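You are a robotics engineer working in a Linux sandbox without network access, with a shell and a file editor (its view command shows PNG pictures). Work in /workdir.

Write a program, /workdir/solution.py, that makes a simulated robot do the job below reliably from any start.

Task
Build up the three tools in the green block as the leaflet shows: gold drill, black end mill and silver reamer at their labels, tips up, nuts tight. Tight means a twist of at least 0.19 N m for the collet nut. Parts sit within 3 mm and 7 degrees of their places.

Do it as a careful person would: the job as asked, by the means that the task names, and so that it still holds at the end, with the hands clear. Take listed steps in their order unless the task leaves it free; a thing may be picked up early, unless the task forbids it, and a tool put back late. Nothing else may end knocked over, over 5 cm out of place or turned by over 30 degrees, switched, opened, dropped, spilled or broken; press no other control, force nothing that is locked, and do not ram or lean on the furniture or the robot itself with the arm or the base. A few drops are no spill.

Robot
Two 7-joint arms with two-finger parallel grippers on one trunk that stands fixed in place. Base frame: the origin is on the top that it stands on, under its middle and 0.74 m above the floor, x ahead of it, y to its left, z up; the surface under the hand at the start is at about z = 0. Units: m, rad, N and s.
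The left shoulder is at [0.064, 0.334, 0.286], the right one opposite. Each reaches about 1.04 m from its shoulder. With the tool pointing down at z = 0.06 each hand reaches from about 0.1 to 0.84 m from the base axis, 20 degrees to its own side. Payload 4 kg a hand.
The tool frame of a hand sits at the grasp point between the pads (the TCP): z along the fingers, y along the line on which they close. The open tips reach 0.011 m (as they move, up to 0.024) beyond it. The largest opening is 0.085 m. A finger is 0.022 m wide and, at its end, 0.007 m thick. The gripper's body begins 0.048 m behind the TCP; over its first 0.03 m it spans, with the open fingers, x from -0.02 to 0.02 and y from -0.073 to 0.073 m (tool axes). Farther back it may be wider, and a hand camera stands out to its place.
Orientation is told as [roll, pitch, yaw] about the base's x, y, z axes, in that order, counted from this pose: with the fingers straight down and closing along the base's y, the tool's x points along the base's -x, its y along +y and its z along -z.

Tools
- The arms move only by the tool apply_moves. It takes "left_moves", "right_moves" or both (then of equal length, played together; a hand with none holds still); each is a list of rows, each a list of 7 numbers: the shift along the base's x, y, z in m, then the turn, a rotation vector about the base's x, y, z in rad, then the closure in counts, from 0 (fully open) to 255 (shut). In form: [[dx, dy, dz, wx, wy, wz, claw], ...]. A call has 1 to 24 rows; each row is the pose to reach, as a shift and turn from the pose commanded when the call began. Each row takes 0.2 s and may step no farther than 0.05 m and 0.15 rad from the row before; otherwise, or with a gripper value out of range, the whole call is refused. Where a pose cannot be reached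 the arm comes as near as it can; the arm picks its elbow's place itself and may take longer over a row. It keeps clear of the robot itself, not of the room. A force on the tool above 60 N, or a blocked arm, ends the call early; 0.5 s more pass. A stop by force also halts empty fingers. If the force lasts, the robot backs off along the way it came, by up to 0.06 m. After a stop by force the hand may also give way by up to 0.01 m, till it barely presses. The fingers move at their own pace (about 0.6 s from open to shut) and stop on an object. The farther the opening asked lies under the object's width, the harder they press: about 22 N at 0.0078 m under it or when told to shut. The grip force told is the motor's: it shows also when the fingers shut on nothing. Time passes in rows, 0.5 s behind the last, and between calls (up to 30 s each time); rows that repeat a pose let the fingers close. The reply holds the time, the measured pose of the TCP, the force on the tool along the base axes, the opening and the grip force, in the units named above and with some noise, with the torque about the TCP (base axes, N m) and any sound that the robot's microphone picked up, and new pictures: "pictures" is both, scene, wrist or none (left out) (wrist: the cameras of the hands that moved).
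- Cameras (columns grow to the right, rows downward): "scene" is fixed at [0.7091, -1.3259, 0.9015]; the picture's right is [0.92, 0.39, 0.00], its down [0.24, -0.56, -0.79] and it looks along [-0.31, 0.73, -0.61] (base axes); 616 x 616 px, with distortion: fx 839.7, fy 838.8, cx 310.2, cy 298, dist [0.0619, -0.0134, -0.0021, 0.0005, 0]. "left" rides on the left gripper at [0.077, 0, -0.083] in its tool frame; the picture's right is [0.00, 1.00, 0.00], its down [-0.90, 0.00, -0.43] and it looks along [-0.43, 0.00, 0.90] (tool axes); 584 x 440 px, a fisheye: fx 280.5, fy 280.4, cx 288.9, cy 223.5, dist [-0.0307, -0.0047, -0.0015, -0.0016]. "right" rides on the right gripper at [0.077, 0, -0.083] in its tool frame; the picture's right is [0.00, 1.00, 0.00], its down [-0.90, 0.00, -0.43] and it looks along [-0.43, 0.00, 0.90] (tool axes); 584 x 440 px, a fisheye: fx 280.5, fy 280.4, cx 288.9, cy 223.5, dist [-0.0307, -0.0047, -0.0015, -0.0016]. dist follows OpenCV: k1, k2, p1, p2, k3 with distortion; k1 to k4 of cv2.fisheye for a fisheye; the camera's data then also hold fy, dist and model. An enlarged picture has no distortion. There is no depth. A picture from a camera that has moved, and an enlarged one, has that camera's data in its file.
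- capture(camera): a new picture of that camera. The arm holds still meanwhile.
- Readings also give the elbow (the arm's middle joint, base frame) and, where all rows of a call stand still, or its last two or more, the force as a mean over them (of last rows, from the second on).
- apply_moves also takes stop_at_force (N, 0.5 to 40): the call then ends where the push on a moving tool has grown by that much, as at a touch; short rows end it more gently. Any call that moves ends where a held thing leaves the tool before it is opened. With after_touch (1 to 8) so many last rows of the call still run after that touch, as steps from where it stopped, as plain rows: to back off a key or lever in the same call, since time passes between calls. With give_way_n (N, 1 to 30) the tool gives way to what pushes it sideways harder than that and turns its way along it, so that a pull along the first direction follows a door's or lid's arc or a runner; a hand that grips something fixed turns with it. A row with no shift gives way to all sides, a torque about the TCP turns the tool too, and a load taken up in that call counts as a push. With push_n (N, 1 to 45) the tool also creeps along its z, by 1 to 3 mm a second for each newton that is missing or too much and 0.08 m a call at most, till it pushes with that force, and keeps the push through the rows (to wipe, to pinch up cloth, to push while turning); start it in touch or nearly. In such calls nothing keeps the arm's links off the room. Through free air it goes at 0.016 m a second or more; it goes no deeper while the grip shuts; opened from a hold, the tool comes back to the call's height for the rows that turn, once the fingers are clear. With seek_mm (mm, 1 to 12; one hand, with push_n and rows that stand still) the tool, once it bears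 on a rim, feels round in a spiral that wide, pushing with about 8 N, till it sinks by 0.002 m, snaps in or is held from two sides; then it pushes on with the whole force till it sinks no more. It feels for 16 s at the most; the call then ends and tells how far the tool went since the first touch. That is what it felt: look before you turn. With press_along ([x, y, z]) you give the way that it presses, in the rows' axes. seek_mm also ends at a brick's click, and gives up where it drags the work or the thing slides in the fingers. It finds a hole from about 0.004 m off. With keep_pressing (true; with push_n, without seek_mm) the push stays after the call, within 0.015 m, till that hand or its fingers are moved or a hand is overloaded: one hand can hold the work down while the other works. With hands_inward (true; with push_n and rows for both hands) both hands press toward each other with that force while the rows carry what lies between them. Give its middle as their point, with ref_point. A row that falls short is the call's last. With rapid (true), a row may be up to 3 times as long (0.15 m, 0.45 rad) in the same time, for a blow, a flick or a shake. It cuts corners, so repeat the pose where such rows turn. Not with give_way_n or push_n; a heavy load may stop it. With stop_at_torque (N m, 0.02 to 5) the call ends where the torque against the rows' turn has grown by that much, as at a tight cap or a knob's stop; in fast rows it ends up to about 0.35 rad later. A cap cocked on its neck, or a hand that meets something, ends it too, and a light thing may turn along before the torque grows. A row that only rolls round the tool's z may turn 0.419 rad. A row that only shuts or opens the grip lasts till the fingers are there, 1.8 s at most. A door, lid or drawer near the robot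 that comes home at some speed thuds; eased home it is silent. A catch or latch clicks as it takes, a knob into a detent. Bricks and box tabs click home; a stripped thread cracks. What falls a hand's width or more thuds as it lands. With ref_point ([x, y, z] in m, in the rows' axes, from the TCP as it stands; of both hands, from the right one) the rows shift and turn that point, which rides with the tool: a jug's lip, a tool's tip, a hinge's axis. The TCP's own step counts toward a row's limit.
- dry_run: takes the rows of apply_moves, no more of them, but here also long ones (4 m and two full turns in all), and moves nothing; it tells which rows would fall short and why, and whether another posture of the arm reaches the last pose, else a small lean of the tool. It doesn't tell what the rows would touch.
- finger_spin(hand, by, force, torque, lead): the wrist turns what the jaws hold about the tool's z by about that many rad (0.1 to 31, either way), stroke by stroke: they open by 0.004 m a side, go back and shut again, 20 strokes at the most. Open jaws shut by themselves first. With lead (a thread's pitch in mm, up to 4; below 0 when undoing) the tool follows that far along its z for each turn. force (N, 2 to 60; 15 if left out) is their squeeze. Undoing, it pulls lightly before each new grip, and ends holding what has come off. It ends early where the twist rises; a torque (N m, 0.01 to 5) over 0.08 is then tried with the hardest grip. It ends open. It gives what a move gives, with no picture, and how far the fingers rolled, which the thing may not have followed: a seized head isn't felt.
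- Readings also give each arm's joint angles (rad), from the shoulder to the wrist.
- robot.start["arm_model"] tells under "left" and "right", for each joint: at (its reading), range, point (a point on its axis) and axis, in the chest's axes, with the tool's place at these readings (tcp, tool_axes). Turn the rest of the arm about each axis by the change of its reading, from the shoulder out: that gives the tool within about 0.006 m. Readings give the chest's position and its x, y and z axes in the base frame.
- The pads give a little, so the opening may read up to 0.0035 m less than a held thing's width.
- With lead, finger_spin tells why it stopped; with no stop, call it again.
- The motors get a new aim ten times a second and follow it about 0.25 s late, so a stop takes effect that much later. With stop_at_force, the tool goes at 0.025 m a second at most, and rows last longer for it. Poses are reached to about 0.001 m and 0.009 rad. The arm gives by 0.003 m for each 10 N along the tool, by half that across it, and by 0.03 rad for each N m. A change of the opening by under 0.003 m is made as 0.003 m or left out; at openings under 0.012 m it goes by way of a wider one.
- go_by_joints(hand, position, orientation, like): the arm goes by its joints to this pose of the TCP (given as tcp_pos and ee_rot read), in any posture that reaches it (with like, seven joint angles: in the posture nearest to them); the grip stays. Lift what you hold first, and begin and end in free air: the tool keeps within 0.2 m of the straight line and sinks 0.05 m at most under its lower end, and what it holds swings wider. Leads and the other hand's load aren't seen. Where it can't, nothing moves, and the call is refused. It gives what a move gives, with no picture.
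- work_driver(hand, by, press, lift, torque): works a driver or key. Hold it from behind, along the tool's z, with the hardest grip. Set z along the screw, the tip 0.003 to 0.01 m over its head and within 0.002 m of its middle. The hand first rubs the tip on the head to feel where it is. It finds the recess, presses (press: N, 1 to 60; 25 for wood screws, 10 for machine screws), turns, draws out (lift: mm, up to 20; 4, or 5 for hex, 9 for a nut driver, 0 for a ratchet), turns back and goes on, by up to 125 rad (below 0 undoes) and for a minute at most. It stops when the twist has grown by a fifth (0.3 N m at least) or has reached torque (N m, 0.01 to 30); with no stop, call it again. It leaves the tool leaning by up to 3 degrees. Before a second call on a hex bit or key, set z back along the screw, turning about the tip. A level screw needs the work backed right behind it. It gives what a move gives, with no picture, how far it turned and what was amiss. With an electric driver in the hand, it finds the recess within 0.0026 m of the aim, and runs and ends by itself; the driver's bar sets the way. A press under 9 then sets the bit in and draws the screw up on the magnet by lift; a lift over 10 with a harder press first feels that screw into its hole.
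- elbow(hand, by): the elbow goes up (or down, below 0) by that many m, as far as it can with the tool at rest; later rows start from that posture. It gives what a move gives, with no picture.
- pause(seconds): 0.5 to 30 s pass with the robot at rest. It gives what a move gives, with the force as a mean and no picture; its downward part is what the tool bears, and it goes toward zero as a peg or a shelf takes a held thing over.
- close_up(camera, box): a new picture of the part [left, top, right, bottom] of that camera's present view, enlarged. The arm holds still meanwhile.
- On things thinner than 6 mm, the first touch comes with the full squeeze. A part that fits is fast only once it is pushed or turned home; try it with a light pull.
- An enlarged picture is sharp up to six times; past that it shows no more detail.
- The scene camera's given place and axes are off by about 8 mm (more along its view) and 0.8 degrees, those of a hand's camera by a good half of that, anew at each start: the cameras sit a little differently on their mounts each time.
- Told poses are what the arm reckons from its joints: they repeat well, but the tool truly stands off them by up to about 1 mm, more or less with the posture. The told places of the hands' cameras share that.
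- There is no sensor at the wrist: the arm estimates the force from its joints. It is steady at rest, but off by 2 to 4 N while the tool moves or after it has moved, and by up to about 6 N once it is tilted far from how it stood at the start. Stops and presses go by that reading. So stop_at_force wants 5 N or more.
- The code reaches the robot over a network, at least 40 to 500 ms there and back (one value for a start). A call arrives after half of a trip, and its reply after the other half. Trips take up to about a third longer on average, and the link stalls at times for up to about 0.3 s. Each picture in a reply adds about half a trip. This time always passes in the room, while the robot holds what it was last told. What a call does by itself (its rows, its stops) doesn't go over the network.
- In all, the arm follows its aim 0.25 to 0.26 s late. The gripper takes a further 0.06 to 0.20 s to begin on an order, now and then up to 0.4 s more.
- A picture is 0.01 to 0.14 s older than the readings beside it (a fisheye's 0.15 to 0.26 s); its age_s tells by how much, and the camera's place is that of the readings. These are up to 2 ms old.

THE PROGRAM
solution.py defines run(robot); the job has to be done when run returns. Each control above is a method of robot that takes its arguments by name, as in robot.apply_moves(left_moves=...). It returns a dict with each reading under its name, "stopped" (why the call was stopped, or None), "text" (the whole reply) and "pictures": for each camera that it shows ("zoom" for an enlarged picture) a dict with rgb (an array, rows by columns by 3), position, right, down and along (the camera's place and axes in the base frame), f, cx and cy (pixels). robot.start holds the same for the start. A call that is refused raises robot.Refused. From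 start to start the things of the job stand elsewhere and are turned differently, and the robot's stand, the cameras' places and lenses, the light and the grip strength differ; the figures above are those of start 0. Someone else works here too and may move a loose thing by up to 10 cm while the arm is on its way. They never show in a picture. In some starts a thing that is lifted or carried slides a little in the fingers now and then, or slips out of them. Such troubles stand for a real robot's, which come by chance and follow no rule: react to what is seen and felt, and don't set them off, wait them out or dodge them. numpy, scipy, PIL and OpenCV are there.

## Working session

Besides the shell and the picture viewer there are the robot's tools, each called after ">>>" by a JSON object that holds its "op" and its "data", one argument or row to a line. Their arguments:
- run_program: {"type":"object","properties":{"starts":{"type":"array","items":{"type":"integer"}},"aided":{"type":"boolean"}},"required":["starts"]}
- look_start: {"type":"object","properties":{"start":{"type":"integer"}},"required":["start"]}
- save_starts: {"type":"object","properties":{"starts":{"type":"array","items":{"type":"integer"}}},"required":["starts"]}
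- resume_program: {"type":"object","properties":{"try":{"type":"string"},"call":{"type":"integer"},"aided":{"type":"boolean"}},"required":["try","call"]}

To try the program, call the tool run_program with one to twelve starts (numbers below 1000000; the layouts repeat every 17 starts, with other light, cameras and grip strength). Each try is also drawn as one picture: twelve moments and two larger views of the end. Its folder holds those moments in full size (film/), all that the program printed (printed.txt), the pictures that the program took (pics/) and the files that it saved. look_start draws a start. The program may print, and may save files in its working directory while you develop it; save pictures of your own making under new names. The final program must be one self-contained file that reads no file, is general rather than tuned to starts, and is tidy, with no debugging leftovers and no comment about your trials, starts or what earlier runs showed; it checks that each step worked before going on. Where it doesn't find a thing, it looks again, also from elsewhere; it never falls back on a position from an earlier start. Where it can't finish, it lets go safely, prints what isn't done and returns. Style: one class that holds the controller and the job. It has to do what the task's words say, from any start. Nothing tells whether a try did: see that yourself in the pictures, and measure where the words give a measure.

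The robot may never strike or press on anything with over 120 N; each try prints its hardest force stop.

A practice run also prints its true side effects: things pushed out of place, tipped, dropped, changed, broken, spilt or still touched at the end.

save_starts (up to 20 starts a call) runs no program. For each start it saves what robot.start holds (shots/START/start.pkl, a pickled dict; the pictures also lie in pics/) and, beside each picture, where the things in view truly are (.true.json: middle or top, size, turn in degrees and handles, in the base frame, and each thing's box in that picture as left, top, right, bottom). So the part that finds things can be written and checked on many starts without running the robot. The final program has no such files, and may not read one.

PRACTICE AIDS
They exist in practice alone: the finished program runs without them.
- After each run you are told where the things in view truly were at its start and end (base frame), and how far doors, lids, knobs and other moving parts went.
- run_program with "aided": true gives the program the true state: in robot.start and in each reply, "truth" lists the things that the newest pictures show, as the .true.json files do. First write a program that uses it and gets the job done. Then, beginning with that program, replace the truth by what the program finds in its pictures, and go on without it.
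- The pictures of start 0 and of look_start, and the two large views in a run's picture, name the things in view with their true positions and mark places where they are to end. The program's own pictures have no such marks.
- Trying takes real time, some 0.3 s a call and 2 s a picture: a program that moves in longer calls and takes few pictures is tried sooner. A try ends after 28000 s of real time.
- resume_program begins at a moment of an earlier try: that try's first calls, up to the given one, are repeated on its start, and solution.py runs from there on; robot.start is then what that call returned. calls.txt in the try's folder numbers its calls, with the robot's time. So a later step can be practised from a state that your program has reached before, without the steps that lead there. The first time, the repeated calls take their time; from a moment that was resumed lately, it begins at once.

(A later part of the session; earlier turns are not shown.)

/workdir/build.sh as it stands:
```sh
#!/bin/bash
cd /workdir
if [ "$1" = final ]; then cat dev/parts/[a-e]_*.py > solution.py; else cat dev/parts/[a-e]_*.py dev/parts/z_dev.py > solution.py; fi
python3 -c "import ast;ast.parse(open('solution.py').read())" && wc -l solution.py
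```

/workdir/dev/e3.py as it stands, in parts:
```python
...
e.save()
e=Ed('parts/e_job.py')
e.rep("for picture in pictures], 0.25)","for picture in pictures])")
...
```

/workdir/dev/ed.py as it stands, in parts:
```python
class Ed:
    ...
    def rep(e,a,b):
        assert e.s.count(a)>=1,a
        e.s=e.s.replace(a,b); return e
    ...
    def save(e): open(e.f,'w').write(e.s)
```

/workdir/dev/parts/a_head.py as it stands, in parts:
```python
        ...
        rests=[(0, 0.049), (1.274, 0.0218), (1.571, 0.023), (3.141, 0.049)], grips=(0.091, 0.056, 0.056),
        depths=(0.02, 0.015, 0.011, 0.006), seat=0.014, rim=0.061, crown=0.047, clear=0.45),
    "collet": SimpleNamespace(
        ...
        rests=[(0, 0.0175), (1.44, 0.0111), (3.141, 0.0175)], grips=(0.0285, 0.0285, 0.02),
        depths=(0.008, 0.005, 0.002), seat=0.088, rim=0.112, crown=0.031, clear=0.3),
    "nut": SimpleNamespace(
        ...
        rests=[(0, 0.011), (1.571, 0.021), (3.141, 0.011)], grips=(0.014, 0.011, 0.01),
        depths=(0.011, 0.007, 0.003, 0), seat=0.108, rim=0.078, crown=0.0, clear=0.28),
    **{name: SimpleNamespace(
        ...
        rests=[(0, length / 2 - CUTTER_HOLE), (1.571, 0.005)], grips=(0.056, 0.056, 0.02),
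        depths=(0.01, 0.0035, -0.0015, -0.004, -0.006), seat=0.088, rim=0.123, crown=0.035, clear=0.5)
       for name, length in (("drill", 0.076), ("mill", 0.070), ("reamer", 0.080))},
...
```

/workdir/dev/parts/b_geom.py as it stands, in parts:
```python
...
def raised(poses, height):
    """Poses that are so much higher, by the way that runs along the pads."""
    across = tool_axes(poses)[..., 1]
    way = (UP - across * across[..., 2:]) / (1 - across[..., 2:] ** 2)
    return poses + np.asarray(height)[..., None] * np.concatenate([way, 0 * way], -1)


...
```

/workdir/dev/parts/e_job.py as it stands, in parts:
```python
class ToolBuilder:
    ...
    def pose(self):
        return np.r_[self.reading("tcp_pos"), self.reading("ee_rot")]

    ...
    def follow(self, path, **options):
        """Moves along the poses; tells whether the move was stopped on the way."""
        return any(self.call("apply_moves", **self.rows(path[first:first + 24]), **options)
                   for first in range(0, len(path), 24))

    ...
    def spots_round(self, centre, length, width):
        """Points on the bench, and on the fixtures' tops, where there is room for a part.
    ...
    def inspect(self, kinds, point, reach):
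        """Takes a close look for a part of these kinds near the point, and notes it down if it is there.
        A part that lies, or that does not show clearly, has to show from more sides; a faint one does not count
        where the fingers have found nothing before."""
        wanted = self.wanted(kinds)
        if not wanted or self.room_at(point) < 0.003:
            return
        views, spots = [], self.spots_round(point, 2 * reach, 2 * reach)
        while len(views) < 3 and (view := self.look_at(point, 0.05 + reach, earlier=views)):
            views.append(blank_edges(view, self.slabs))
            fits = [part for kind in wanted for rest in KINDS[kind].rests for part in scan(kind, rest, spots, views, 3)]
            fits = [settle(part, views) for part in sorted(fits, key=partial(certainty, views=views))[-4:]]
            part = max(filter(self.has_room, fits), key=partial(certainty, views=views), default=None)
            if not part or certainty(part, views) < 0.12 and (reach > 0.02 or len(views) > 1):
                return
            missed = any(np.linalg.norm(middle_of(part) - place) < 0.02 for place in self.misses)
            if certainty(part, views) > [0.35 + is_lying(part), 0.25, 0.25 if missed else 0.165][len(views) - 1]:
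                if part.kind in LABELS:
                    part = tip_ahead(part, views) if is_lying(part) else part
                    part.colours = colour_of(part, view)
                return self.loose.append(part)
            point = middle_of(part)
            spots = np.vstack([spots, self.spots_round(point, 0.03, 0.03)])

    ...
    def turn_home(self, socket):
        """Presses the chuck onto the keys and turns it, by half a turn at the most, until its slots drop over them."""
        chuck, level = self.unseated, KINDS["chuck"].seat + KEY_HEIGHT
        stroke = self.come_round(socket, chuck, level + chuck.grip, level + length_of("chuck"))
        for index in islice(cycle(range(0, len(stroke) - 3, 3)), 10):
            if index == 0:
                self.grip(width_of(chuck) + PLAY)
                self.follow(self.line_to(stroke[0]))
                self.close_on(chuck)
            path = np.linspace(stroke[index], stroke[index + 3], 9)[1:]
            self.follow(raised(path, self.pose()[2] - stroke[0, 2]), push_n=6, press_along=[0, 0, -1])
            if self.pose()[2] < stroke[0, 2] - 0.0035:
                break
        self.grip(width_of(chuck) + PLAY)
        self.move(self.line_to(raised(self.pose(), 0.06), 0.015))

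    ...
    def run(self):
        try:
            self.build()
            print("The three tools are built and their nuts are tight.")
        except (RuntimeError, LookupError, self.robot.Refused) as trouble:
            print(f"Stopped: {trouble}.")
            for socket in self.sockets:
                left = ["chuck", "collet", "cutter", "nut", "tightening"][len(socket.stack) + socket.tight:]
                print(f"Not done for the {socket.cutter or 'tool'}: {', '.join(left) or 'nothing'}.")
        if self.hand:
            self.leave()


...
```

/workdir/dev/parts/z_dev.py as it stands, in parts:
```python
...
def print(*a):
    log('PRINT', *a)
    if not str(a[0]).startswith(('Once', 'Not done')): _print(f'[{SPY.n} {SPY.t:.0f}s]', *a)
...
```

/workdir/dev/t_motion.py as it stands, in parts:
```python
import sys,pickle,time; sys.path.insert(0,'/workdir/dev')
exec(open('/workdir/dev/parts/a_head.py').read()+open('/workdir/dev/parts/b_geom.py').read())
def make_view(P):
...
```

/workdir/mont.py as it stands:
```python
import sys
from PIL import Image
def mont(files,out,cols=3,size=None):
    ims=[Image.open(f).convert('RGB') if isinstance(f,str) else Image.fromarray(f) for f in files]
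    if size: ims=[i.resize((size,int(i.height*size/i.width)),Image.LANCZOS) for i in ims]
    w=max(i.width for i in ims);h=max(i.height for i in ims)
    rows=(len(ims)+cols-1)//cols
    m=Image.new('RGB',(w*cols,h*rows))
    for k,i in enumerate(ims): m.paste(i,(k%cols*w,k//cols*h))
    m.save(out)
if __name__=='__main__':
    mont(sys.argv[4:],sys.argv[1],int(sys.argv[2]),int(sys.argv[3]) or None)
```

```bash
cd /workdir; cat dev/parts/c_vision.py
```

```text
# ---------------------------------------------------------------- pictures

def make_view(picture, mount=np.zeros(6), hand=()):
    """A picture with its camera. What the spheres in hand cover is marked as unseen."""
    left, _, right = np.linalg.svd([picture["right"], picture["down"], picture["along"]])
    view = SimpleNamespace(rgb=picture["rgb"], told=(np.array(picture["position"]), left @ right), edges={},
                           focal=np.array([picture["f"], picture.get("fy", picture["f"])]),
                           centre=np.array([picture["cx"], picture["cy"]]),
                           fisheye=picture["dist"] if picture.get("model") == "fisheye" else None)
    set_mount(view, mount)
    view.seen = np.ones(view.rgb.shape[:2], np.float32)
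    if view.fisheye is not None:
        rows, columns = np.indices(view.seen.shape)
        view.seen[np.hypot(columns - view.centre[0], rows - view.centre[1]) > view.focal[0]] = 0
    for *centre, radius in hand:
        if (centre - view.eye) @ view.axes[2] > 1.5 * radius:
            ring = about_z(np.linspace(0, 2 * np.pi, 12))[:, 0] @ frame_along(unit(centre - view.eye)).T
            cv2.fillConvexPoly(view.seen, project(view, centre + (radius + 0.002) * ring).astype(np.int32), 0)
    return view


def set_mount(view, mount):
    """Corrects the told place of a camera by a shift and a turn in its own axes."""
    eye, axes = view.told
    view.eye, view.axes = eye + mount[:3] @ axes, Rotation.from_rotvec(mount[3:]).as_matrix() @ axes


def project(view, points):
    local = (points - view.eye.astype(points.dtype)) @ view.axes.T.astype(points.dtype)
    if view.fisheye is None:
        scale = 1 / np.maximum(local[..., 2], 1e-3)
    else:
        off_axis = np.hypot(local[..., 0], local[..., 1]) + 1e-9
        angle = np.minimum(np.arctan2(off_axis, local[..., 2]), 1.4)
        scale = angle * np.polyval(np.array([*view.fisheye[::-1], 1], points.dtype), angle * angle) / off_axis
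    return local[..., :2] * scale[..., None] * view.focal.astype(points.dtype) + view.centre.astype(points.dtype)


def read_pixels(image, pixels):
    flat = pixels.reshape(-1, 2).astype(np.float32)
    padded = np.pad(flat, ((0, 1024 - len(flat) % 1024), (0, 0))).reshape(-1, 1024, 2)
    values = cv2.remap(image, padded, None, cv2.INTER_LINEAR)
    return values.reshape(-1, *image.shape[2:])[:len(flat)].reshape(pixels.shape[:-1] + image.shape[2:])


def agreement(views, images, points):
    """The mean of the views' images at these points in space, over the views that see them."""
    total = count = 0
    for view, image in zip(views, images):
        pixels = project(view, points)
        seen = read_pixels(view.seen, pixels)
        total, count = total + seen * read_pixels(image, pixels), count + seen
    return total / np.maximum(count, 1)


def carving(views, images, points):
    """Like agreement, but over the three views that give least, so that what is only in line with a thing fades."""
    values = [np.where(read_pixels(view.seen, pixels) > 0.99, read_pixels(image, pixels), np.nan)
              for view, image in zip(views, images) for pixels in [project(view, points)]]
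    return np.nansum(np.sort(values, axis=0)[:3], axis=0) / 3


def colour_lead(view, channel):
    """From 0 to 1: how clearly one of red, green and blue leads the other two."""
    rgb = cv2.GaussianBlur(view.rgb.astype(np.float32), (0, 0), 0.7)
    lead = (rgb[..., channel] - np.delete(rgb, channel, -1).max(-1)) / (rgb[..., channel] + 10)
    return np.clip(lead / 0.25, 0, 1)


def paleness(view):
    """The logarithm of the picture's whiteness, without its thin dark print."""
    return 2 * np.log(cv2.morphologyEx(view.rgb.min(-1), cv2.MORPH_CLOSE, np.ones((7, 7))) + np.float32(20))


def edge_field(view, blur):
    """Sharp edges as vectors of twice their angle, about 1 long whatever their contrast; blur is in radians."""
    if blur not in view.edges:
        focal = view.focal[0]
        sharp = max(0.7, 0.0006 * focal)
        image = cv2.GaussianBlur(np.log(view.rgb.astype(np.float32) + 20), (0, 0), sharp)
        image -= cv2.GaussianBlur(image, (0, 0), 4 * sharp)
        dx, dy = (cv2.Sobel(image, cv2.CV_32F, i, 1 - i, scale=sharp / 8) for i in (1, 0))
        field = np.stack([(dx * dx - dy * dy).mean(-1), 2 * (dx * dy).mean(-1)], -1)
        strength = (dx * dx + dy * dy).mean(-1)
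        reach = 2 * int(2 * sharp) + 1
        field *= (view.seen / (cv2.dilate(strength, np.ones((reach, reach))) + 0.011 ** 2))[..., None]
        view.edges[blur] = cv2.GaussianBlur(field, (0, 0), blur * focal) * np.float32(np.hypot(1, blur * focal / sharp))
    return view.edges[blur]


def oddness(view):
    """How much grey patches stand out from what is round them, as small parts do."""
    sharp, usual = cv2.GaussianBlur(view.rgb, (0, 0), 0.7), cv2.medianBlur(view.rgb, 31)
    contrast = np.abs((np.log(sharp + np.float32(20)) - np.log(usual + np.float32(20))).mean(-1))
    grey = 1 - np.maximum(colour_lead(view, 1), colour_lead(view, 2))
    return cv2.GaussianBlur(np.minimum(contrast, 0.35) * grey, (0, 0), 0.015 * view.focal[0])


def blank_edges(view, slabs):
    """Marks the open edges of boxes on the bench as unseen, so that they are not taken for the outline of a part."""
    corners = grid([-0.5, 0.5], [-0.5, 0.5], [0, 1])
    edges = np.array([np.linspace(*ends, 12) for ends in combinations(corners, 2) if sum(ends[0] != ends[1]) == 1])
    for place, size in slabs:
        lines = on_bench(place, edges * size)
        lines = lines[slab(place, size)(lines[:, 6] + 0.001 * unit(view.eye - lines[:, 6])) > 0]
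        cv2.polylines(view.seen, list(np.int32(project(view, lines))), False, 0,
                      round(0.004 * view.focal[0] / view.eye[2]))
    return view


def in_sight(kind, points, sight):
    """Which points, in a thing's own frame, its body leaves open to view from this direction."""
    rays = points + np.multiply.outer(np.geomspace(0.001, 0.08, 24), np.broadcast_to(sight, points.shape))
    wall = np.interp(rays[..., 2], *np.transpose(KINDS[kind].profile), left=0, right=0)
    return ~(np.hypot(rays[..., 0], rays[..., 1]) < wall - 0.0003).any(0)


@lru_cache(maxsize=None)
def contours(kind, hidden, count):
    """The edges that show on a thing whose lowest part is hidden, as pairs of neighbouring points: so many across
    it, then as many along it. One set for every 4 degrees between its axis and the camera, which is towards +x."""
    profile = np.array(KINDS[kind].profile)
    rings = np.abs(np.diff(np.arctan2(*np.diff(profile, axis=0).T), prepend=np.inf, append=np.inf)) > 0.3
    rings[-1] = kind not in LABELS  # a fluted tip shows none
    points, tangents = [], []
    for height, radius in [*profile[rings], *[(hidden, np.interp(hidden, *profile.T))] * bool(hidden)]:
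        ring = about_z(np.arange(0, 2 * np.pi, 0.0005 / radius))
        points.append(ring[:, :, 0] * radius + height * UP)
        tangents.append(ring[:, :, 1])
    for low, high in zip(profile, profile[1:]):
        side = np.linspace(low, high, int((high[0] - low[0]) / 0.0005))
        for sign in (-1, 1):
            points.append(np.c_[0 * side[:, 0], sign * side[:, 1], side[:, 0]])
            tangents.append(np.tile(unit(np.array([0, sign * (high[1] - low[1]), high[0] - low[0]])), (len(side), 1)))
    points, tangents = np.vstack(points), np.vstack(tangents)
    table = []
    for angle in np.radians(np.arange(0, 181, 4)):
        sight = np.array([np.sin(angle), 0, np.cos(angle)])
        extent = np.linalg.norm(np.cross(tangents, sight), axis=1)
        shown = extent * in_sight(kind, points, sight) * (points[:, 2] >= hidden)
        crosswise = np.abs(tangents[:, 1]) > 0.7 * extent
        lengths = [np.cumsum(shown * group + 1e-9) for group in (crosswise, ~crosswise)]
        chosen = np.hstack([np.searchsorted(run, (np.arange(count) + 0.5) / count * run[-1]) for run in lengths])
        table.append([points[chosen], points[chosen] + 0.0005 * tangents[chosen]])
    return np.array(table, np.float32)


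def edge_match(view, points, onward, blur):
    """How well the picture's edges run from each point towards its onward neighbour, from -1 to 1."""
    pixels = project(view, points)
    run = project(view, onward) - pixels
    x, y = run[..., 0], run[..., 1]
    field = read_pixels(edge_field(view, blur), pixels)
    return (field[..., 0] * (y * y - x * x) - field[..., 1] * 2 * x * y) / (x * x + y * y + 1e-9)


def outline_edges(kind, feet, axes, view, blur, hidden, count=64):
    """How well each point of a thing's outline lies on the picture's edges, for each of many places and directions."""
    sight = unit(view.eye - feet - axes * length_of(kind) * 0.7)
    steps = np.rint(np.degrees(np.arccos(np.clip((sight * axes).sum(-1), -1, 1))) / 4).astype(int)
    frames = frame_along(axes, sight).transpose(0, 2, 1).astype(np.float32)
    points = contours(kind, hidden, count)[steps] @ frames[:, None] + feet[:, None, None].astype(np.float32)
    return edge_match(view, points[:, 0], points[:, 1], blur)


def outline_match(kind, feet, axes, view, blur, hidden=0.0, count=64):
    """The same for the outline as a whole: its edges across and along the thing both have to show."""
    across, along = outline_edges(kind, feet, axes, view, blur, hidden, count).reshape(-1, 2, count).mean(-1).T
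    return (across + along) / 2 - 0.3 * np.abs(across - along)


def maximise(score, spread, rounds=6, tries=160):
    """The offset with the best score, by drawing offsets ever closer round the best ones so far."""
    random = np.random.default_rng(0)
    mean, shape = np.zeros(len(spread)), np.diag(spread)
    for _ in range(rounds):
        drawn = np.vstack([mean, mean + random.standard_normal((tries, len(shape))) @ shape])
        best = drawn[np.argsort(-score(drawn))[:tries // 10]]
        mean = best[:4].mean(0)
        shape = np.linalg.qr(np.vstack([(best - mean) / np.sqrt(len(best)), 0.25 * shape]), mode="r")
    return mean


def find_block(views):
    """The block's [x, y, yaw], roughly, from the largest green patch; None if there is none."""
    points = grid(np.arange(-0.2, 0.9, 0.004), np.arange(-0.8, 0.8, 0.004), [BLOCK[2]]).reshape(275, 400, 3)
    green = np.uint8(agreement(views, [colour_lead(view, 1) for view in views], points) > 0.25)
    green = cv2.morphologyEx(cv2.morphologyEx(green, cv2.MORPH_OPEN, np.ones((2, 2))), cv2.MORPH_CLOSE, np.ones((5, 5)))
    count, labels, stats, _ = cv2.connectedComponentsWithStats(green)
    if count < 2 or stats[1:, 4].max() < 300:
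        return None
    centre, size, angle = cv2.minAreaRect(np.float32(points[labels == 1 + stats[1:, 4].argmax()][:, :2]))
    yaw = np.radians(angle + 90 * (size[0] < size[1]))
    outward = centre - SHOULDERS["left" if centre[1] > 0 else "right"][:2]
    return np.array([*centre, yaw + np.pi * (about_z(yaw)[:2, 1] @ outward < 0)])


def sockets_of(block):
    return on_bench(block, [[step * SOCKET_PITCH, 0, BLOCK[2]] for step in (-1, 0, 1)])


def find_socket(view, centre, yaw, reach):
    """The pixel of a socket's middle, from the green round its steel rim, or None."""
    green = colour_lead(view, 1)
    spokes = about_z(yaw + np.radians(np.r_[40:141:5, 220:321:5]))[:, :, 0]

    def green_at(shifts, radius):
        return read_pixels(green, project(view, centre + np.c_[shifts, 0 * shifts[:, 0]][:, None] + radius * spokes))

    def contrast(shifts, band):
        return (green_at(shifts, SOCKET_RADIUS + band) - green_at(shifts, SOCKET_RADIUS - band)).mean(-1)

    if read_pixels(view.seen, project(view, centre + SOCKET_RADIUS * spokes)).mean() < 0.85:
        return None
    shifts = grid(*[np.arange(-reach, reach, 0.0008)] * 2)
    shift = shifts[np.argmax(contrast(shifts, 0.001) + contrast(shifts, 0.003) + contrast(shifts, 0.006))]
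    shift = shift + maximise(lambda more: contrast(shift + more, 0.0005), [0.0006] * 2, 4, 60)
    return project(view, centre + [*shift, 0]) if contrast(shift[None], 0.001)[0] > 0.3 else None


def calibrate(views, block, mount):
    """The block's [x, y, yaw] and the camera's mount that bring the sockets together in all views."""
    values = np.r_[block, mount]

    def misfit(values):
        sockets, errors = sockets_of(values[:3]), []
        for view, index, pixel in sightings:
            set_mount(view, values[3:])
            errors += [*(project(view, sockets[index]) - pixel) / view.focal * 300]
        return np.r_[errors, values[3:6] * 30, values[6:] * 15]

    for reach in (0.024, 0.004):
        sightings = [(view, index, pixel) for view in views for index, socket in enumerate(sockets_of(values[:3]))
                     if (pixel := find_socket(view, socket, values[2], reach)) is not None]
        if len(sightings) < 6:
            raise RuntimeError("the block's sockets can't be made out")
        values = least_squares(misfit, values, loss="cauchy", f_scale=reach * 100, x_scale=0.001).x
        for view in views:
            set_mount(view, values[3:])
    return values[:3], values[3:]


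def fit_panel(views, images, middle, across, along, guesses):
    """[x, y, yaw] and contrast of a rectangular face that is bright in the images, starting from the best guess.
    The face is given by its middle and its two half sides, in the thing's own frame."""
    t = np.linspace(-0.95, 0.95, 10)[:, None]
    sides = [(out, run) for out, run in ((across, along), (along, across)) for out in (out, -np.array(out))]
    border = np.vstack([np.add(middle, out) + t * run for out, run in sides])
    outward = np.vstack([unit(out + 0 * t) for out, _ in sides])

    def contrast(places, band):
        turned = np.stack([border - band * outward, border + band * outward])[:, None] @ about_z(-places[:, 2])
        points, total = (turned + (places * [1, 1, 0])[:, None]).astype(np.float32), 0
        for view, image in zip(views, images):
            pixels = project(view, points)
            inside, outside = read_pixels(image, pixels)
            total = total + np.clip(inside - outside, -0.7, 0.7) * read_pixels(view.seen, pixels).min(0)
        return total.mean(-1) / len(views)

    place = guesses[np.argmax(contrast(guesses, 0.02))]
    for band in (0.012, 0.004):
        place = place + maximise(lambda more: contrast(place + more, band), [band, band, 8 * band], 4)
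    return place, contrast(place[None], 0.008)[0]


def places_round(place, xs, ys, degrees):
    """Every [x, y, yaw] with these shifts and turns from a fixture's place, in its own frame."""
    return on_bench(place, grid(xs, ys, np.radians(degrees))) + place[2] * UP


def fit_block(views, rough):
    """The block's [x, y, yaw], by the three sockets that show in its green top."""
    green = [colour_lead(view, 1) for view in views]
    ring = SOCKET_RADIUS * about_z(np.radians(np.arange(0, 360, 45)))[:, :, 0]
    rings = np.array([(sockets_of(np.zeros(3))[:, None] + scale * ring).reshape(1, -1, 3) for scale in (1.5, 0.6)])

    def contrast(places):
        points = rings @ about_z(-places[:, 2]) + (places * [1, 1, 0])[:, None]
        outside, inside = agreement(views, green, points.astype(np.float32)).mean(-1)
        return outside - inside

    guesses = places_round(rough, np.arange(-0.12, 0.13, 0.008), np.arange(-0.06, 0.07, 0.008), np.arange(-20, 21, 4))
    place = guesses[np.argmax(contrast(guesses))]
    return place + maximise(lambda more: contrast(place + more), [0.004, 0.004, 0.03], 4)


def read_label(view, block, x):
    """How well each of the labels' words matches the print on the block's side at this x."""
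    heights, alongs = grid(np.linspace(0.012, -0.012, 49), np.linspace(-0.043, 0.043, 173)).T
    points = on_bench(block, np.c_[x + alongs, 0 * alongs - BLOCK[1] / 2, LABEL_HEIGHT + heights])
    grey = cv2.GaussianBlur(view.rgb.mean(-1).astype(np.float32), (0, 0), 1)
    label = read_pixels(grey, project(view, points)).reshape(49, 173)
    ink = cv2.morphologyEx(label, cv2.MORPH_BLACKHAT, np.ones((9, 9)))
    matches = []
    for words in LABELS.values():
        sheet = Image.new("L", (900, 120))
        ImageDraw.Draw(sheet).text((10, 10), words, 255, ImageFont.load_default(70), stroke_width=2)
        sheet = sheet.crop(sheet.getbbox())
        sheet = np.float32(sheet.resize((139, round(139 * sheet.height / sheet.width)), Image.LANCZOS))
        matches.append(cv2.matchTemplate(ink, cv2.GaussianBlur(sheet, (0, 0), 1), cv2.TM_CCOEFF_NORMED).max())
    return np.array(matches)


def best_pairing(scores):
    """For each row, a column of its own, so that the scores add up to the most."""
    return max(permutations(range(len(scores))), key=lambda columns: scores[range(len(scores)), columns].sum())
```

```bash
cd /workdir; cat dev/parts/d_find.py dev/parts/b_geom.py
```

```text
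# ---------------------------------------------------------------- parts

def length_of(kind):
    return KINDS[kind].profile[-1][0]


def width_of(part):
    """The width between the pads that hold it."""
    return 2 * np.interp(part.grip, *np.transpose(KINDS[part.kind].profile))


def make_part(kind, foot, axis=UP, hidden=0.0):
    """A round thing; hidden is the length of it that stands in a hole."""
    return SimpleNamespace(kind=kind, foot=np.array(foot, float), axis=np.array(axis, float), hidden=hidden, score=0.0,
                           grip=KINDS[kind].grips[np.searchsorted([-0.9, 0.9], -axis[2])])


def set_in(kind, place, height):
    """A part that stands in the block over this place, with its foot so high."""
    return make_part(kind, [*place[:2], height], hidden=round(max(KINDS[kind].rim - height, 0), 3))


def moved(part, turn, shift):
    part = copy(part)
    part.foot, part.axis = turn @ part.foot + shift, turn @ part.axis
    return part


def middle_of(part):
    return part.foot + part.axis * length_of(part.kind) / 2


def grip_of(part):
    return part.foot + part.axis * part.grip


def is_lying(part):
    return bool(part.axis[2] < 0.9)


def shape_of(part):
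    """Distance functions of the cylinders that a part is made of."""
    profile = KINDS[part.kind].profile
    return [cylinder(part.foot + low * part.axis, part.foot + high * part.axis, max(lower, upper))
            for (low, lower), (high, upper) in zip(profile, profile[1:]) if high > low]


def spheres_of(part):
    """Rows of [x, y, z, radius] that cover a part's surface."""
    ring = about_z(np.radians(np.arange(0, 360, 60)))[:, :, 0] @ frame_along(part.axis).T
    points = [part.foot + height * part.axis + (radius - 0.003) * ring for height, radius in KINDS[part.kind].profile]
    points = np.vstack([*points, np.linspace(part.foot, grip_of(part), 5)])
    return np.c_[points, np.full(len(points), 0.005)]


def best_views(scores, count):
    """The mean over the best few views, so that a view that is blocked does no harm."""
    return np.sort(scores, axis=0)[-count:].mean(0)


def refine(part, views, shift, turn=(), blurs=(0.003, 0.001), weight=0.0):
    """Fits a part to the views. The rows of shift (m) and of turn (rad, about its middle) tell which ways,
    and about how far, it may be off; weight holds it back where the pictures tell little."""
    shift, turn = np.reshape(shift, (-1, 3)), np.reshape(turn, (-1, 3))
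    middle, half = middle_of(part), length_of(part.kind) / 2

    def placed(offsets):
        axes = Rotation.from_rotvec(offsets[:, len(shift):] @ turn).apply(part.axis)
        return middle + offsets[:, :len(shift)] @ shift - half * axes, axes

    def match(offsets, blur):
        scores = [outline_match(part.kind, *placed(offsets), view, blur, part.hidden) for view in views]
        return best_views(scores, 3) - weight * np.log1p(offsets ** 2).sum(1)

    offset = np.zeros(len(shift) + len(turn))
    for step, blur in enumerate(blurs):
        offset = offset + maximise(lambda more: match(offset + more, blur), np.full(len(offset), 0.3 ** step),
                                   2 + len(offset), 40 * len(offset))
    feet, axes = placed(offset[None])
    fitted = copy(part)
    fitted.foot, fitted.axis = feet[0], axes[0]
    fitted.score = match(offset[None], blurs[-1])[0] + weight * np.log1p(offset ** 2).sum()
    return fitted


def scan(kind, rest, spots, views, keep):
    """The best few separate places, over the spots, for a thing that rests in this way."""
    tilt, height = rest
    hidden = 0.0 if tilt else round(max(length_of(kind) / 2 - height, 0), 3)
    turns = np.radians(np.arange(0, 360, 15)) if 0 < tilt < 3 else [0.0]
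    axes = np.repeat(about_z(turns) @ [np.sin(tilt), 0, np.cos(tilt)], len(spots), 0)
    middles = np.tile(spots, (len(turns), 1)) + height * UP
    feet = middles - axes * length_of(kind) / 2
    scores = np.zeros((len(views), len(feet)), np.float32)
    for row, view in zip(scores, views):
        shown = np.flatnonzero(read_pixels(view.seen, project(view, middles)) > 0)
        for first in range(0, len(shown), 4000):
            chunk = shown[first:first + 4000]
            row[chunk] = outline_match(kind, feet[chunk], axes[chunk], view, 0.004, hidden, 24)
    scores, found = best_views(scores, 3), []
    while len(found) < keep and scores.max(initial=0) > 0.05:
        best = scores.argmax()
        part = make_part(kind, feet[best], axes[best], hidden)
        found.append(refine(part, views, 0.002 * np.eye(3)[:2], [0.1 * UP] * bool(tilt), (0.002,)))
        scores[(np.linalg.norm(middles - middles[best], axis=1) < 0.012) & (axes @ axes[best] > 0)] = 0
    return found


def settle(part, views):
    """Fits a part closely to the views. It is left as it rests, unless it lies and there is more than one view:
    then it may also lean on something."""
    part = refine(part, views, 0.001 * np.eye(3)[:2], [0.03 * UP] * is_lying(part), (0.002, 0.001))
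    if is_lying(part) and len(views) > 1:
        leaning = refine(part, views, 0.003 * np.eye(3), 0.12 * frame_along(part.axis).T[:2], (0.005, 0.002, 0.001))
        least_lean = 0.2 if part.kind in LABELS else 0.08  # flutes make a cutter seem to lean a little
        if leaning.score > part.score + 0.05 and abs(leaning.axis[2] - part.axis[2]) > least_lean:
            return leaning
    return part


def certainty(part, views):
    """How sure it is that a fitted part is there: a real one shows also along the weaker half of its outline.
    A part that leans is more easily matched by chance, and so is a plain cutter, above all by an empty hole."""
    edges = [outline_edges(part.kind, part.foot[None], part.axis[None], view, 0.001, part.hidden) for view in views]
    weaker = np.sort(np.reshape(edges, (len(views), 16, -1)).mean(-1))[:, :8].mean()
    leans = min(abs(np.cos(tilt) - part.axis[2]) for tilt, _ in KINDS[part.kind].rests) > 0.01
    return (part.score + weaker) / 2 - (part.kind in LABELS) * (0.17 if part.hidden else 0.08) - 0.08 * leans


def strip_of(cutter, view, heights, sides):
    """The picture's colours at these heights on a cutter, and so far to the side of its axis."""
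    across = unit(np.cross(cutter.axis, view.eye - cutter.foot))
    points = cutter.foot + np.outer(heights, cutter.axis)[:, None] + np.outer(sides, across)
    return read_pixels(cv2.GaussianBlur(view.rgb.astype(np.float32), (0, 0), 1), project(view, points)) + 5


def colour_of(cutter, view):
    """How much a cutter looks like the gold drill, the black end mill and the silver reamer."""
    body, beside = (np.median(strip_of(cutter, view, np.linspace(0.022, 0.068, 24), [-out, out]), axis=(0, 1))
                    for out in (0.002, 0.012))
    return {"drill": 2 * np.log(body[0] / body[2]), "mill": np.log(beside.sum() / body.sum()), "reamer": 0.0}


def flutes_ahead(cutter, view):
    """Above 0 where the fluted half of a cutter, which changes along its length, is the one that its axis points to."""
    heights = np.linspace(0.1, 0.9, 120) * length_of(cutter.kind)
    strip = np.log(strip_of(cutter, view, heights, np.linspace(-0.004, 0.004, 17)).mean(-1) + 15)
    behind, ahead = ((strip[6:] - strip[:-6]) ** 2).reshape(2, -1).mean(-1) + 1e-6
    return np.log(ahead / behind)


def tip_ahead(cutter, views):
    """The lying cutter, turned end for end if its flutes show at its foot."""
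    if sum(flutes_ahead(cutter, view) for view in views) > 0:
        return cutter
    turned = make_part(cutter.kind, cutter.foot + length_of(cutter.kind) * cutter.axis, -cutter.axis)
    return settle(refine(turned, views, 0.004 * turned.axis), views)


# ---------------------------------------------------------------- geometry

def unit(v):
    return v / (np.linalg.norm(v, axis=-1, keepdims=True) + 1e-12)


def wrap(angle, period=2 * np.pi):
    return (angle + period / 2) % period - period / 2


def grid(*values):
    """Every combination of the values, one to a row."""
    return np.stack(np.meshgrid(*values, indexing="ij"), -1).reshape(-1, len(values))


def about_z(angle):
    return Rotation.from_rotvec(np.multiply.outer(angle, UP)).as_matrix()


def about_y(angle):
    return Rotation.from_rotvec(np.multiply.outer(angle, [0, 1, 0])).as_matrix()


def frame_along(axis, towards=(0.6, 0.8, 1e-3)):
    """Axes, as columns, with z along the axis and x as near to the other direction as can be."""
    y = unit(np.cross(axis, towards) + 1e-9)
    return np.stack([np.cross(y, axis), y, np.broadcast_to(axis, y.shape)], -1)


def on_bench(place, points):
    """Takes points from the frame of a fixture that stands at [x, y, yaw] into the base frame."""
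    return np.asarray(points) @ about_z(place[2]).T + place * [1, 1, 0]


def tool_axes(poses):
    return Rotation.from_euler("xyz", np.asarray(poses)[..., 3:]).as_matrix() @ FINGERS_DOWN


def poses_holding(point, target, angles):
    """Poses with these [roll, pitch, yaw] that bring a point of the tool frame onto the target."""
    poses = np.concatenate([np.zeros_like(angles), angles], -1)
    poses[..., :3] = target - (tool_axes(poses) @ np.asarray(point)[..., None])[..., 0]
    return poses


def raised(poses, height):
    """Poses that are so much higher, by the way that runs along the pads."""
    across = tool_axes(poses)[..., 1]
    way = (UP - across * across[..., 2:]) / (1 - across[..., 2:] ** 2)
    return poses + np.asarray(height)[..., None] * np.concatenate([way, 0 * way], -1)


def tip_reach(opening):
    """How far the finger tips stand beyond the TCP: the fingers swing on links."""
    return np.sqrt(0.0572 ** 2 - (opening / 2 - 0.005) ** 2) - 0.033


def hand_spheres(opening):
    """Rows of [x, y, z, radius] in the tool frame that fill the gripper, its camera and the wrist."""
    y, z = opening / 2, tip_reach(opening)
    finger = [(x, y + dy, z - 0.001, 0.001) for x in (-0.010, 0.010) for dy in (0.001, 0.006)]
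    finger += [(x, y + 0.004, z - dz, 0.0045) for x in (-0.007, 0, 0.007) for dz in (0.0045, 0.013)]
    finger += [(x, y + 0.007, z - dz, 0.008) for x in (-0.004, 0.004) for dz in (0.023, 0.034)]
    knuckle = np.array([(0, y + 0.014, z - 0.051, 0.018), (0, 0.046 + 0.3 * y, -0.075, 0.019)])
    finger = np.vstack([finger, knuckle, knuckle.mean(0)])
    body = [(0, -0.016, -0.076, 0.028), (0, 0.016, -0.076, 0.028), (-0.038, 0, -0.1, 0.022),
            (0.081, 0, -0.099, 0.022), (0.052, 0, -0.11, 0.02), (0, 0, -0.11, 0.041), (0, 0, -0.14, 0.043)]
    body += [(0.055, side, -0.151, 0.025) for side in (-0.027, 0, 0.027)]
    body += [(0, 0, -back, 0.048) for back in (0.175, 0.21, 0.245, 0.28, 0.315)]
    return np.vstack([finger, finger * [1, -1, 1, 1], body])


def sphere_centres(spheres, poses):
    return poses[..., None, :3] + spheres[:, :3] @ np.swapaxes(tool_axes(poses), -1, -2)


def lowest(spheres, poses):
    return (sphere_centres(spheres, poses)[..., 2] - spheres[:, 3]).min(-1)


def box(centre, axes, size):
    """Distance function of a box whose edges lie along the columns of axes."""
    def distance(points):
        beyond = np.abs((points - centre) @ axes) - np.asarray(size) / 2
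        return np.linalg.norm(np.maximum(beyond, 0), axis=-1) + np.minimum(beyond.max(-1), 0)
    return distance


def slab(place, size):
    """Distance function of a box that stands on the bench at [x, y, yaw]."""
    return box(on_bench(place, size[2] / 2 * UP), about_z(place[2]), size)


def slope(place, width):
    """Distance function of the leaning leaflet, with its front edge at [x, y, yaw], and of what is behind it."""
    face = np.array(LEAFLET) * [0, 1, 1]
    axes = frame_along(unit(face), (1, 0, 0))
    return box(on_bench(place, face / 2 + 0.1 * axes[:, 1]), about_z(place[2]) @ axes,
               [width, 0.21, np.linalg.norm(face) + 0.01])


def cylinder(start, end, radius):
    """Distance function of a cylinder with flat ends."""
    start, end = np.asarray(start, float), np.asarray(end, float)

    def distance(points):
        offset = points - (start + end) / 2
        along = offset @ unit(end - start)
        out = np.sqrt(np.maximum((offset ** 2).sum(-1) - along ** 2, 0)) - radius
        past = np.abs(along) - np.linalg.norm(end - start) / 2
        return np.hypot(np.maximum(out, 0), np.maximum(past, 0)) + np.minimum(np.maximum(out, past), 0)
    return distance


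def joints_of(shoulder, poses):
    """The arm with its elbow up and its third joint at 0: the other six angles, as the left arm counts them."""
    axes = tool_axes(poses)
    x, y, z = np.moveaxis(poses[..., :3] - WRIST_TO_TCP * axes[..., 2] - shoulder, -1, 0)
    stretch = (x * x + y * y + z * z - UPPER_ARM ** 2 - FOREARM ** 2) / (2 * UPPER_ARM * FOREARM)
    bend = np.arccos(np.clip(stretch, -1, 1))
    lean = np.arctan2(np.hypot(x, y), z) - np.arctan2(FOREARM * np.sin(bend), UPPER_ARM + FOREARM * np.cos(bend))
    bearing = np.arctan2(y, x)
    hand = np.swapaxes(about_z(bearing) @ about_y(lean + bend), -1, -2) @ axes
    return np.stack([-bearing, lean, bend, np.arctan2(hand[..., 1, 2], hand[..., 0, 2]),
                     np.arccos(hand[..., 2, 2].clip(-1, 1)), np.arctan2(-hand[..., 2, 1], hand[..., 2, 0])], -1)


def poses_of(shoulder, joints):
    """The poses of the tool for such angles, and the places of the elbow."""
    upper_arm = about_z(-joints[..., 0]) @ about_y(joints[..., 1])
    forearm = upper_arm @ about_y(joints[..., 2])
    axes = forearm @ about_z(joints[..., 3]) @ about_y(joints[..., 4]) @ about_z(joints[..., 5] + np.pi)
    elbows = shoulder + UPPER_ARM * upper_arm[..., 2]
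    places = elbows + FOREARM * forearm[..., 2] + WRIST_TO_TCP * axes[..., 2]
    return np.concatenate([places, Rotation.from_matrix(axes @ FINGERS_DOWN).as_euler("xyz")], -1), elbows


def room_of(joints):
    """How far the joints are from the ends of their working range, in about the metres that this is worth."""
    return (np.minimum(joints - JOINT_RANGES[0], JOINT_RANGES[1] - joints) * [0.3, 0.3, 0.3, 0.1, 0.1, 0.1]).min(-1)
```

```bash
cd /workdir/dev; cat ed.py; python3 - <<'E'
from ed import Ed
Ed('parts/a_head.py').rep("crown=0.047, clear=0.45","crown=0.047, clear=0.4").rep("crown=0.031, clear=0.3)","crown=0.031, clear=0.25)").rep("crown=0.0, clear=0.28","crown=0.0, clear=0.37").rep("crown=0.035, clear=0.5)","crown=0.035, clear=0.52)").save()
Ed('parts/e_job.py').rep("""            path = np.linspace(stroke[index], stroke[index + 3], 9)[1:]
            self.follow(raised(path, self.pose()[2] - stroke[0, 2]), push_n=6, press_along=[0, 0, -1])
            if self.pose()[2] < stroke[0, 2] - 0.0035:
                break
""","""            path, height = np.linspace(stroke[index], stroke[index + 3], 9)[1:], self.pose()[2]
            self.follow(raised(path, height - stroke[0, 2]), push_n=6, press_along=[0, 0, -1])
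            if self.pose()[2] < max(height - 0.0025, stroke[0, 2] - 0.0055):
                break
""").rep("""        except (RuntimeError, LookupError, self.robot.Refused) as trouble:
            print(f"Stopped""","""        except Exception as trouble:
            print(f"Stopped""").rep("""        views, spots = [], self.spots_round(point, 2 * reach, 2 * reach)
        while len(views) < 3 and""","""        views, spots = [], self.spots_round(point, 2 * reach, 2 * reach)
        while len(spots) and len(views) < 3 and""").save()
E
cat fin.py; ls /workdir; ls /workdir/tries 2>/dev/null | tail -15
```

```text
class Ed:
    def __init__(e,f): e.f='/workdir/dev/'+f; e.s=open(e.f).read()
    def rep(e,a,b):
        assert e.s.count(a)>=1,a
        e.s=e.s.replace(a,b); return e
    def block(e,start,end,new):
        a=e.s.index(start); b=e.s.index(end,a+1) if end else len(e.s); e.s=e.s[:a]+new+e.s[b:]; return e
    def save(e): open(e.f,'w').write(e.s)
"""views of a run of the final build"""
from common import *
import json
CAMAX=np.array([[0,1,0],[-0.903,0,-0.43],[-0.43,0,0.903]])
def pic(f):
    P=json.load(open(f[:-3]+'json')); P['rgb']=np.array(Image.open(f).convert('RGB'))
    if P.get('model')=='fisheye':
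        A=Rotation.from_matrix(np.array([P['right'],P['down'],P['along']]).T@CAMAX).as_matrix()
        P['pose']=np.r_[P['position']-A@CAMERA_PLACE,Rotation.from_matrix(A@FINGERS_DOWN).as_euler('xyz')]
    return P
def files(d): return sorted(glob.glob(d+'/pics/*.png'),key=lambda f:int(f.split('/')[-1].split('_')[0]))
def num(f): return int(f.split('/')[-1].split('_')[0])
def rig(d,hand,last=45):
    fs=[f for f in files(d) if 1<num(f)<last]
    wide=[view_of(pic(f)) for f in fs if 'zoom' not in f]; close=[view_of(pic(f)) for f in fs if 'zoom' in f]
    b=fit_block(wide,find_block(wide)); b,m=calibrate(wide+close,b,np.zeros(6))
    return b,m
build.sh
dev
mont.py
pics
runs
shots
show.sh
solution.py
start0
```

```bash
cd /workdir; ./build.sh final; awk 'length>120' solution.py; cat dev/mock.py | head -120; cat dev/common.py
```

```text
1544 solution.py
"""kinematic mock: planner feasibility"""
from common import *
import json
LOOK=int(os.environ.get("LOOK",0))
cal=pickle.load(open('cal.pkl','rb')); fix=pickle.load(open('fix.pkl','rb'))
HEAD={(4,'chuck'):[-135],(5,'collet'):[40],(16,'collet'):[-44],(10,'chuck'):[-93]}
def head(s,t):
    if s==9: return -2 if t['yaw']==85 else 44
    return HEAD[s,NAME[t['name']]][0]
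def true_parts(s):
    P=[]
    for t in truths(load(s)):
        if t['name'] not in NAME: continue
        k=NAME[t['name']]; tilt=np.radians(t['tilt']); ax=about_z(np.radians(head(s,t)))@[np.sin(tilt),0,np.cos(tilt)] if t['tilt']>5 else UP
        c=np.array(t['centre'])
        c[2]=min(KINDS[k].rests,key=lambda r:abs(r[0]-tilt))[1]+(0.024 if c[2]>.03 and k!='chuck' else 0)
        p=make_part(k,c-ax*length_of(k)/2,ax,0.018 if k in LABELS else 0.)
        p.score=1; P.append(p)
    return P
class Refused(Exception): pass
class Bot:
    Refused=Refused
    def __init__(b,s): b.start=pickle.load(open(f'/workdir/shots/{s}/start.pkl','rb')); b.t=0; b.n=0; b.log=[]
    def dry_run(b,**k): return {'text':'every row'}
    def elbow(b,**k): return {}
    def go_by_joints(b,hand,position,orientation,like):
        b.t+=2.5; b.n+=1; b.g=getattr(b,'g',0)+1
        return {hand+'_tcp_pos':position,hand+'_ee_rot':orientation,'stopped':None}
    def apply_moves(b,**k):
        J=b.J; rows=np.array(k[J.hand+'_moves']); p=J.pose(); assert 1<=len(rows)<=24
        st=np.diff(rows[:,:3],axis=0,prepend=[[0,0,0]]); R=Rotation.from_rotvec(np.vstack([[0,0,0],rows[:,3:6]])); dr=(R[1:]*R[:-1].inv())
        rv=dr.as_rotvec(); z=tool_axes(p)[:,2]; roll=np.linalg.norm(np.cross(rv,z),axis=1)<1e-3
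        if np.linalg.norm(st,axis=1).max()>.05 or (dr.magnitude()>np.where(k.get('rapid',0),.45,np.where(roll,.419,.15))).any(): raise Refused(f'step {np.linalg.norm(st,axis=1).max()} {dr.magnitude().max()}')
        A=R[-1].as_matrix()@tool_axes(p); e=Rotation.from_matrix(A@FINGERS_DOWN).as_euler('xyz')
        b.t+=.2*len(rows)+.7+(np.linalg.norm(st,axis=1).sum()/.025 if 'stop_at_force' in k else 0); b.n+=1
        w=FULL_OPENING-rows[-1,6]*METRES_PER_COUNT
        if rows[-1,6]>250: w=J.mockw
        return {J.hand+'_tcp_pos':p[:3]+rows[-1,:3],J.hand+'_ee_rot':e,J.hand+'_gripper_width':w,'stopped':None,J.hand+'_torque':[0,0,0.3*(rows[-1,6]>250)]}
import common
common.refine=lambda part,*a,**k: SimpleNamespace(**dict(vars(part),score=1))
common.outline_match=lambda *a: 1
class M(ToolBuilder):
    def close_up(J,point,r):
        px,d=J.pixel_of(point)
        if not(20<px[0]<564 and 20<px[1]<420): print('      out of view',px)
        return None
    def sighting(J,name,socket,h):
        p=make_part(name,J.axis_of(socket)+(KINDS[name].seat if len(socket.stack)<4 else .102)*UP); p.score=1; return p,[None]
    def take_hold(J,part,socket=None):
        J.mockw=width_of(part)
        if not super().take_hold(part,socket): return False
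        P=J.taken_from
        J.note+=' '+f'{part.kind} at {middle_of(part)[:2].round(2)} tilt {np.degrees(np.arccos(part.axis[2])):.0f} rp {np.degrees(P[3:5]).round()} lean {np.degrees(np.arctan2(J.held.axis[0],-J.held.axis[2])):.0f} gap {1e3*J.clearance(P[None],hand_spheres(J.mockw+PLAY))[0]:.1f}'
        return True
    def come_round(J,socket,part,*a):
        J.mockw=width_of(part); st=super().come_round(socket,part,*a); J.note2+=f' stroke lean {np.degrees(st[0,4]):.0f} n {len(st)}'; return st
    def set_down(J,s):
        super().set_down(s); J.note+=f' -> down {middle_of(J.loose[-1]).round(2)} rp {np.degrees(J.pose()[3:5]).round()}'
    def drag_out(J,c):
        r=super().drag_out(c); J.note+=f' -> drag {r} {middle_of(J.loose[-1]).round(2)}'; return r
    def push_out(J,p):
        J.mockw=0; real=J.follow; P=[]
        J.follow=lambda path,**o: (P.append(path[-1]),real(path,**o))[1]
        try: r=super().push_out(p)
        finally: del J.follow
        if r:
            d=(P[-2]-P[-3])[:3]*.85; m=middle_of(p); z0=max([0]+[sz[2] for pl,sz in J.slabs if slab(pl,sz)(m*[1,1,0]+.001*UP)<0]); z1=max([0]+[sz[2] for pl,sz in J.slabs if slab(pl,sz)((m+d)*[1,1,0]+.001*UP)<0])
            J.loose.append(make_part(p.kind,p.foot+d+(z1-z0)*UP,p.axis)); J.stock_known=True
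        J.note+=f' -> push {r} {((middle_of(J.loose[-1])-J.block*[1,1,0])@about_z(J.block[2])).round(3)}'; return r
    def place(J,s):
        super().place(s)
        if not s.stack: J.unseated=make_part('chuck',J.axis_of(s)+.022*UP)
    def come_over(J,socket):
        if not super().come_over(socket): return False
        r=J.placings(J.held,socket,J.pose()[5:])[0]
        J.note2=f" drop {1e3*(moved(J.held,tool_axes(r[0]),r[0,:3]).foot[2]-KINDS[J.held.kind].seat):.1f} room {room_of(joints_of(J.shoulder,r[0])):.3f}"
        return True
def setup(s,cls=M):
    b=Bot(s); J=cls(b); b.J=J; J.block=cal[s][:3]; J.hand='left' if J.block[1]>0 else 'right'; J.shoulder=SHOULDERS[J.hand]
    J.camera=make_view(b.start['pictures'][J.hand]); (eye,axes),pose=J.camera.told,J.pose(); J.camera.told=(eye-pose[:3])@tool_axes(pose),axes@tool_axes(pose); set_mount(J.camera,J.mount)
    F=fix[s]; J.set_fixtures(F['collet stand'],F['blue holder stand'],F['leaflet'])
    J.loose=true_parts(s); J.stock_known=True
    for so in J.sockets: so.cutter=list(LABELS)[round(so.x/SOCKET_PITCH)+1]
    return J
if __name__=='__main__':
  for s in [int(a) for a in sys.argv[1:]] or STARTS:
    J=setup(s); print('== start',s,J.hand); t0=time.time()
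    for p in J.loose*LOOK:
        try: J.look_at(middle_of(p),.06)
        except RuntimeError as e: print('  look',p.kind,p.foot,e)
    print('  looks: sim',round(J.robot.t),'cpu',round(time.time()-t0))
    for k in range(40):
        step=J.next_step()
        if not step: break
        t0=time.time(); s0=J.robot.t; J.note=J.note2=''; so=step.args[0]
        try:
            step(); print(f'  {so.x:+.2f}',J.note,J.note2,f'[sim {J.robot.t-s0:.0f} cpu {time.time()-t0:.1f}]')
        except (RuntimeError,Refused) as e:
            print(f'  {so.x:+.2f} FAIL',J.due(so),e,J.note,J.note2); k=J.due(so)
            if k: so.stack.append(make_part(k,J.axis_of(so)+KINDS[k].seat*UP))
            else: so.tight=True
            J.held=None; J.stock_known=True; J.back_off()
    print('  total sim',round(J.robot.t),'calls',J.robot.n,'gos',J.robot.g,flush=True)
import sys,pickle,time,glob,os; sys.path.insert(0,'/workdir')
from mont import mont
for f in sorted(glob.glob('/workdir/dev/parts/[a-e]_*.py')): exec(compile(open(f).read(),f,'exec'))
np.set_printoptions(precision=4,suppress=True,linewidth=170)
def load(s):
    return pickle.load(open(glob.glob(f'/workdir/runs/01[78]_start{s}/pics.pkl')[0],'rb'))
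def view_of(P,mount=np.zeros(6)):
    hand=()
    if 'pose' in P:
        sp=hand_spheres(P.get('width',0.0853)); hand=np.c_[P['pose'][:3]+sp[:,:3]@tool_axes(P['pose']).T,sp[:,3]]
    v=make_view(P,mount,hand); v.tag=P.get('tag'); return v
def truths(Ps):
    T={}
    for P in Ps:
        for t in P.get('truth') or []: T[(t['name'],*np.round(t['centre'],2))]=t
    return list(T.values())
STARTS=[1,2,3,4,5,6,7,9,10,12,13,16]
NAME={'collet chuck':'chuck','collet':'collet','collet nut':'nut','twist drill':'drill','end mill':'mill','reamer':'reamer'}
def draw(v,parts,im=None):
    im=v.rgb.copy() if im is None else im
    for p in parts:
        sight=unit(v.eye-p.foot-p.axis*length_of(p.kind)*.7); st=int(round(np.degrees(np.arccos(sight@p.axis))/4))
        X=contours(p.kind,p.hidden,64)[st][0]@frame_along(p.axis,sight).T+p.foot
        for k,u in enumerate(project(v,X)): cv2.circle(im,(int(u[0]*16),int(u[1]*16)),20,(255,0,0) if k<64 else (0,255,255),-1,cv2.LINE_AA,4)
    return im
def loadv(f):
    P=pickle.load(open(f,'rb')); P['rgb']=cv2.imdecode(P['rgb'],cv2.IMREAD_UNCHANGED); v=view_of(P,P['mount']); v.P=P; return v
```

```bash
cd /workdir/dev; sed -i 's/^common.outline_match=lambda \*a: 1/common.outline_match=lambda *a: 1\ncommon.certainty=lambda *a,**k: 1/' mock.py; timeout 500 python3 mock.py 1 2>&1 | tail -30
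```

```text
== start 1 right
  looks: sim 0 cpu 0
  +0.00  chuck at [ 0.24 -0.04] tilt 0 rp [-0. -0.] lean -0 gap 32.6  drop -0.0 room 0.027 stroke lean 0 n 22 [sim 81 cpu 2.5]
  -0.10  chuck at [ 0.15 -0.2 ] tilt 0 rp [ -0. -20.] lean -20 gap 12.4  drop -0.0 room 0.050 stroke lean 0 n 22 [sim 75 cpu 1.3]
  +0.10  chuck at [ 0.38 -0.17] tilt 0 rp [  0. -30.] lean -30 gap 32.9  drop -0.0 room 0.085 stroke lean 0 n 22 [sim 75 cpu 0.6]
  +0.00  collet at [ 0.29 -0.15] tilt 0 rp [ 0. -0.] lean -0 gap 11.7  drop 4.5 room 0.041 [sim 31 cpu 1.4]
  -0.10  collet at [ 0.25 -0.43] tilt 0 rp [ -0. -10.] lean -10 gap 19.9  drop 6.1 room 0.060 [sim 32 cpu 1.3]
  +0.10  collet at [ 0.22 -0.34] tilt 0 rp [ -0. -20.] lean -20 gap 11.7  drop 7.5 room 0.082 [sim 30 cpu 0.8]
  +0.00  mill at [ 0.5  -0.53] tilt 0 rp [-0. -0.] lean -0 gap 18.4  drop 0.0 room 0.053 [sim 29 cpu 0.6]
  -0.10  drill at [ 0.43 -0.55] tilt 0 rp [-0. -0.] lean -0 gap 19.9  drop 0.0 room 0.029 [sim 31 cpu 0.6]
  +0.10  reamer at [ 0.36 -0.57] tilt 0 rp [-0. -0.] lean -0 gap 22.1  drop 0.0 room 0.060 [sim 31 cpu 0.6]
  +0.00  nut at [ 0.45 -0.6 ] tilt 0 rp [-0. -0.] lean -0 gap 4.9  drop -0.0 room 0.039 [sim 34 cpu 1.4]
  +0.00   stroke lean 0 n 22 [sim 100 cpu 0.2]
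  -0.10  nut at [ 0.38 -0.62] tilt 0 rp [-0. -0.] lean -0 gap 4.9  drop -0.0 room 0.014 [sim 36 cpu 1.2]
  -0.10   stroke lean 0 n 22 [sim 100 cpu 0.2]
  +0.10  nut at [ 0.52 -0.58] tilt 0 rp [-0.  0.] lean 0 gap 4.9  drop 0.0 room 0.051 [sim 36 cpu 1.2]
  +0.10   stroke lean 0 n 22 [sim 100 cpu 0.3]
  total sim 820 calls 389 gos 40
```

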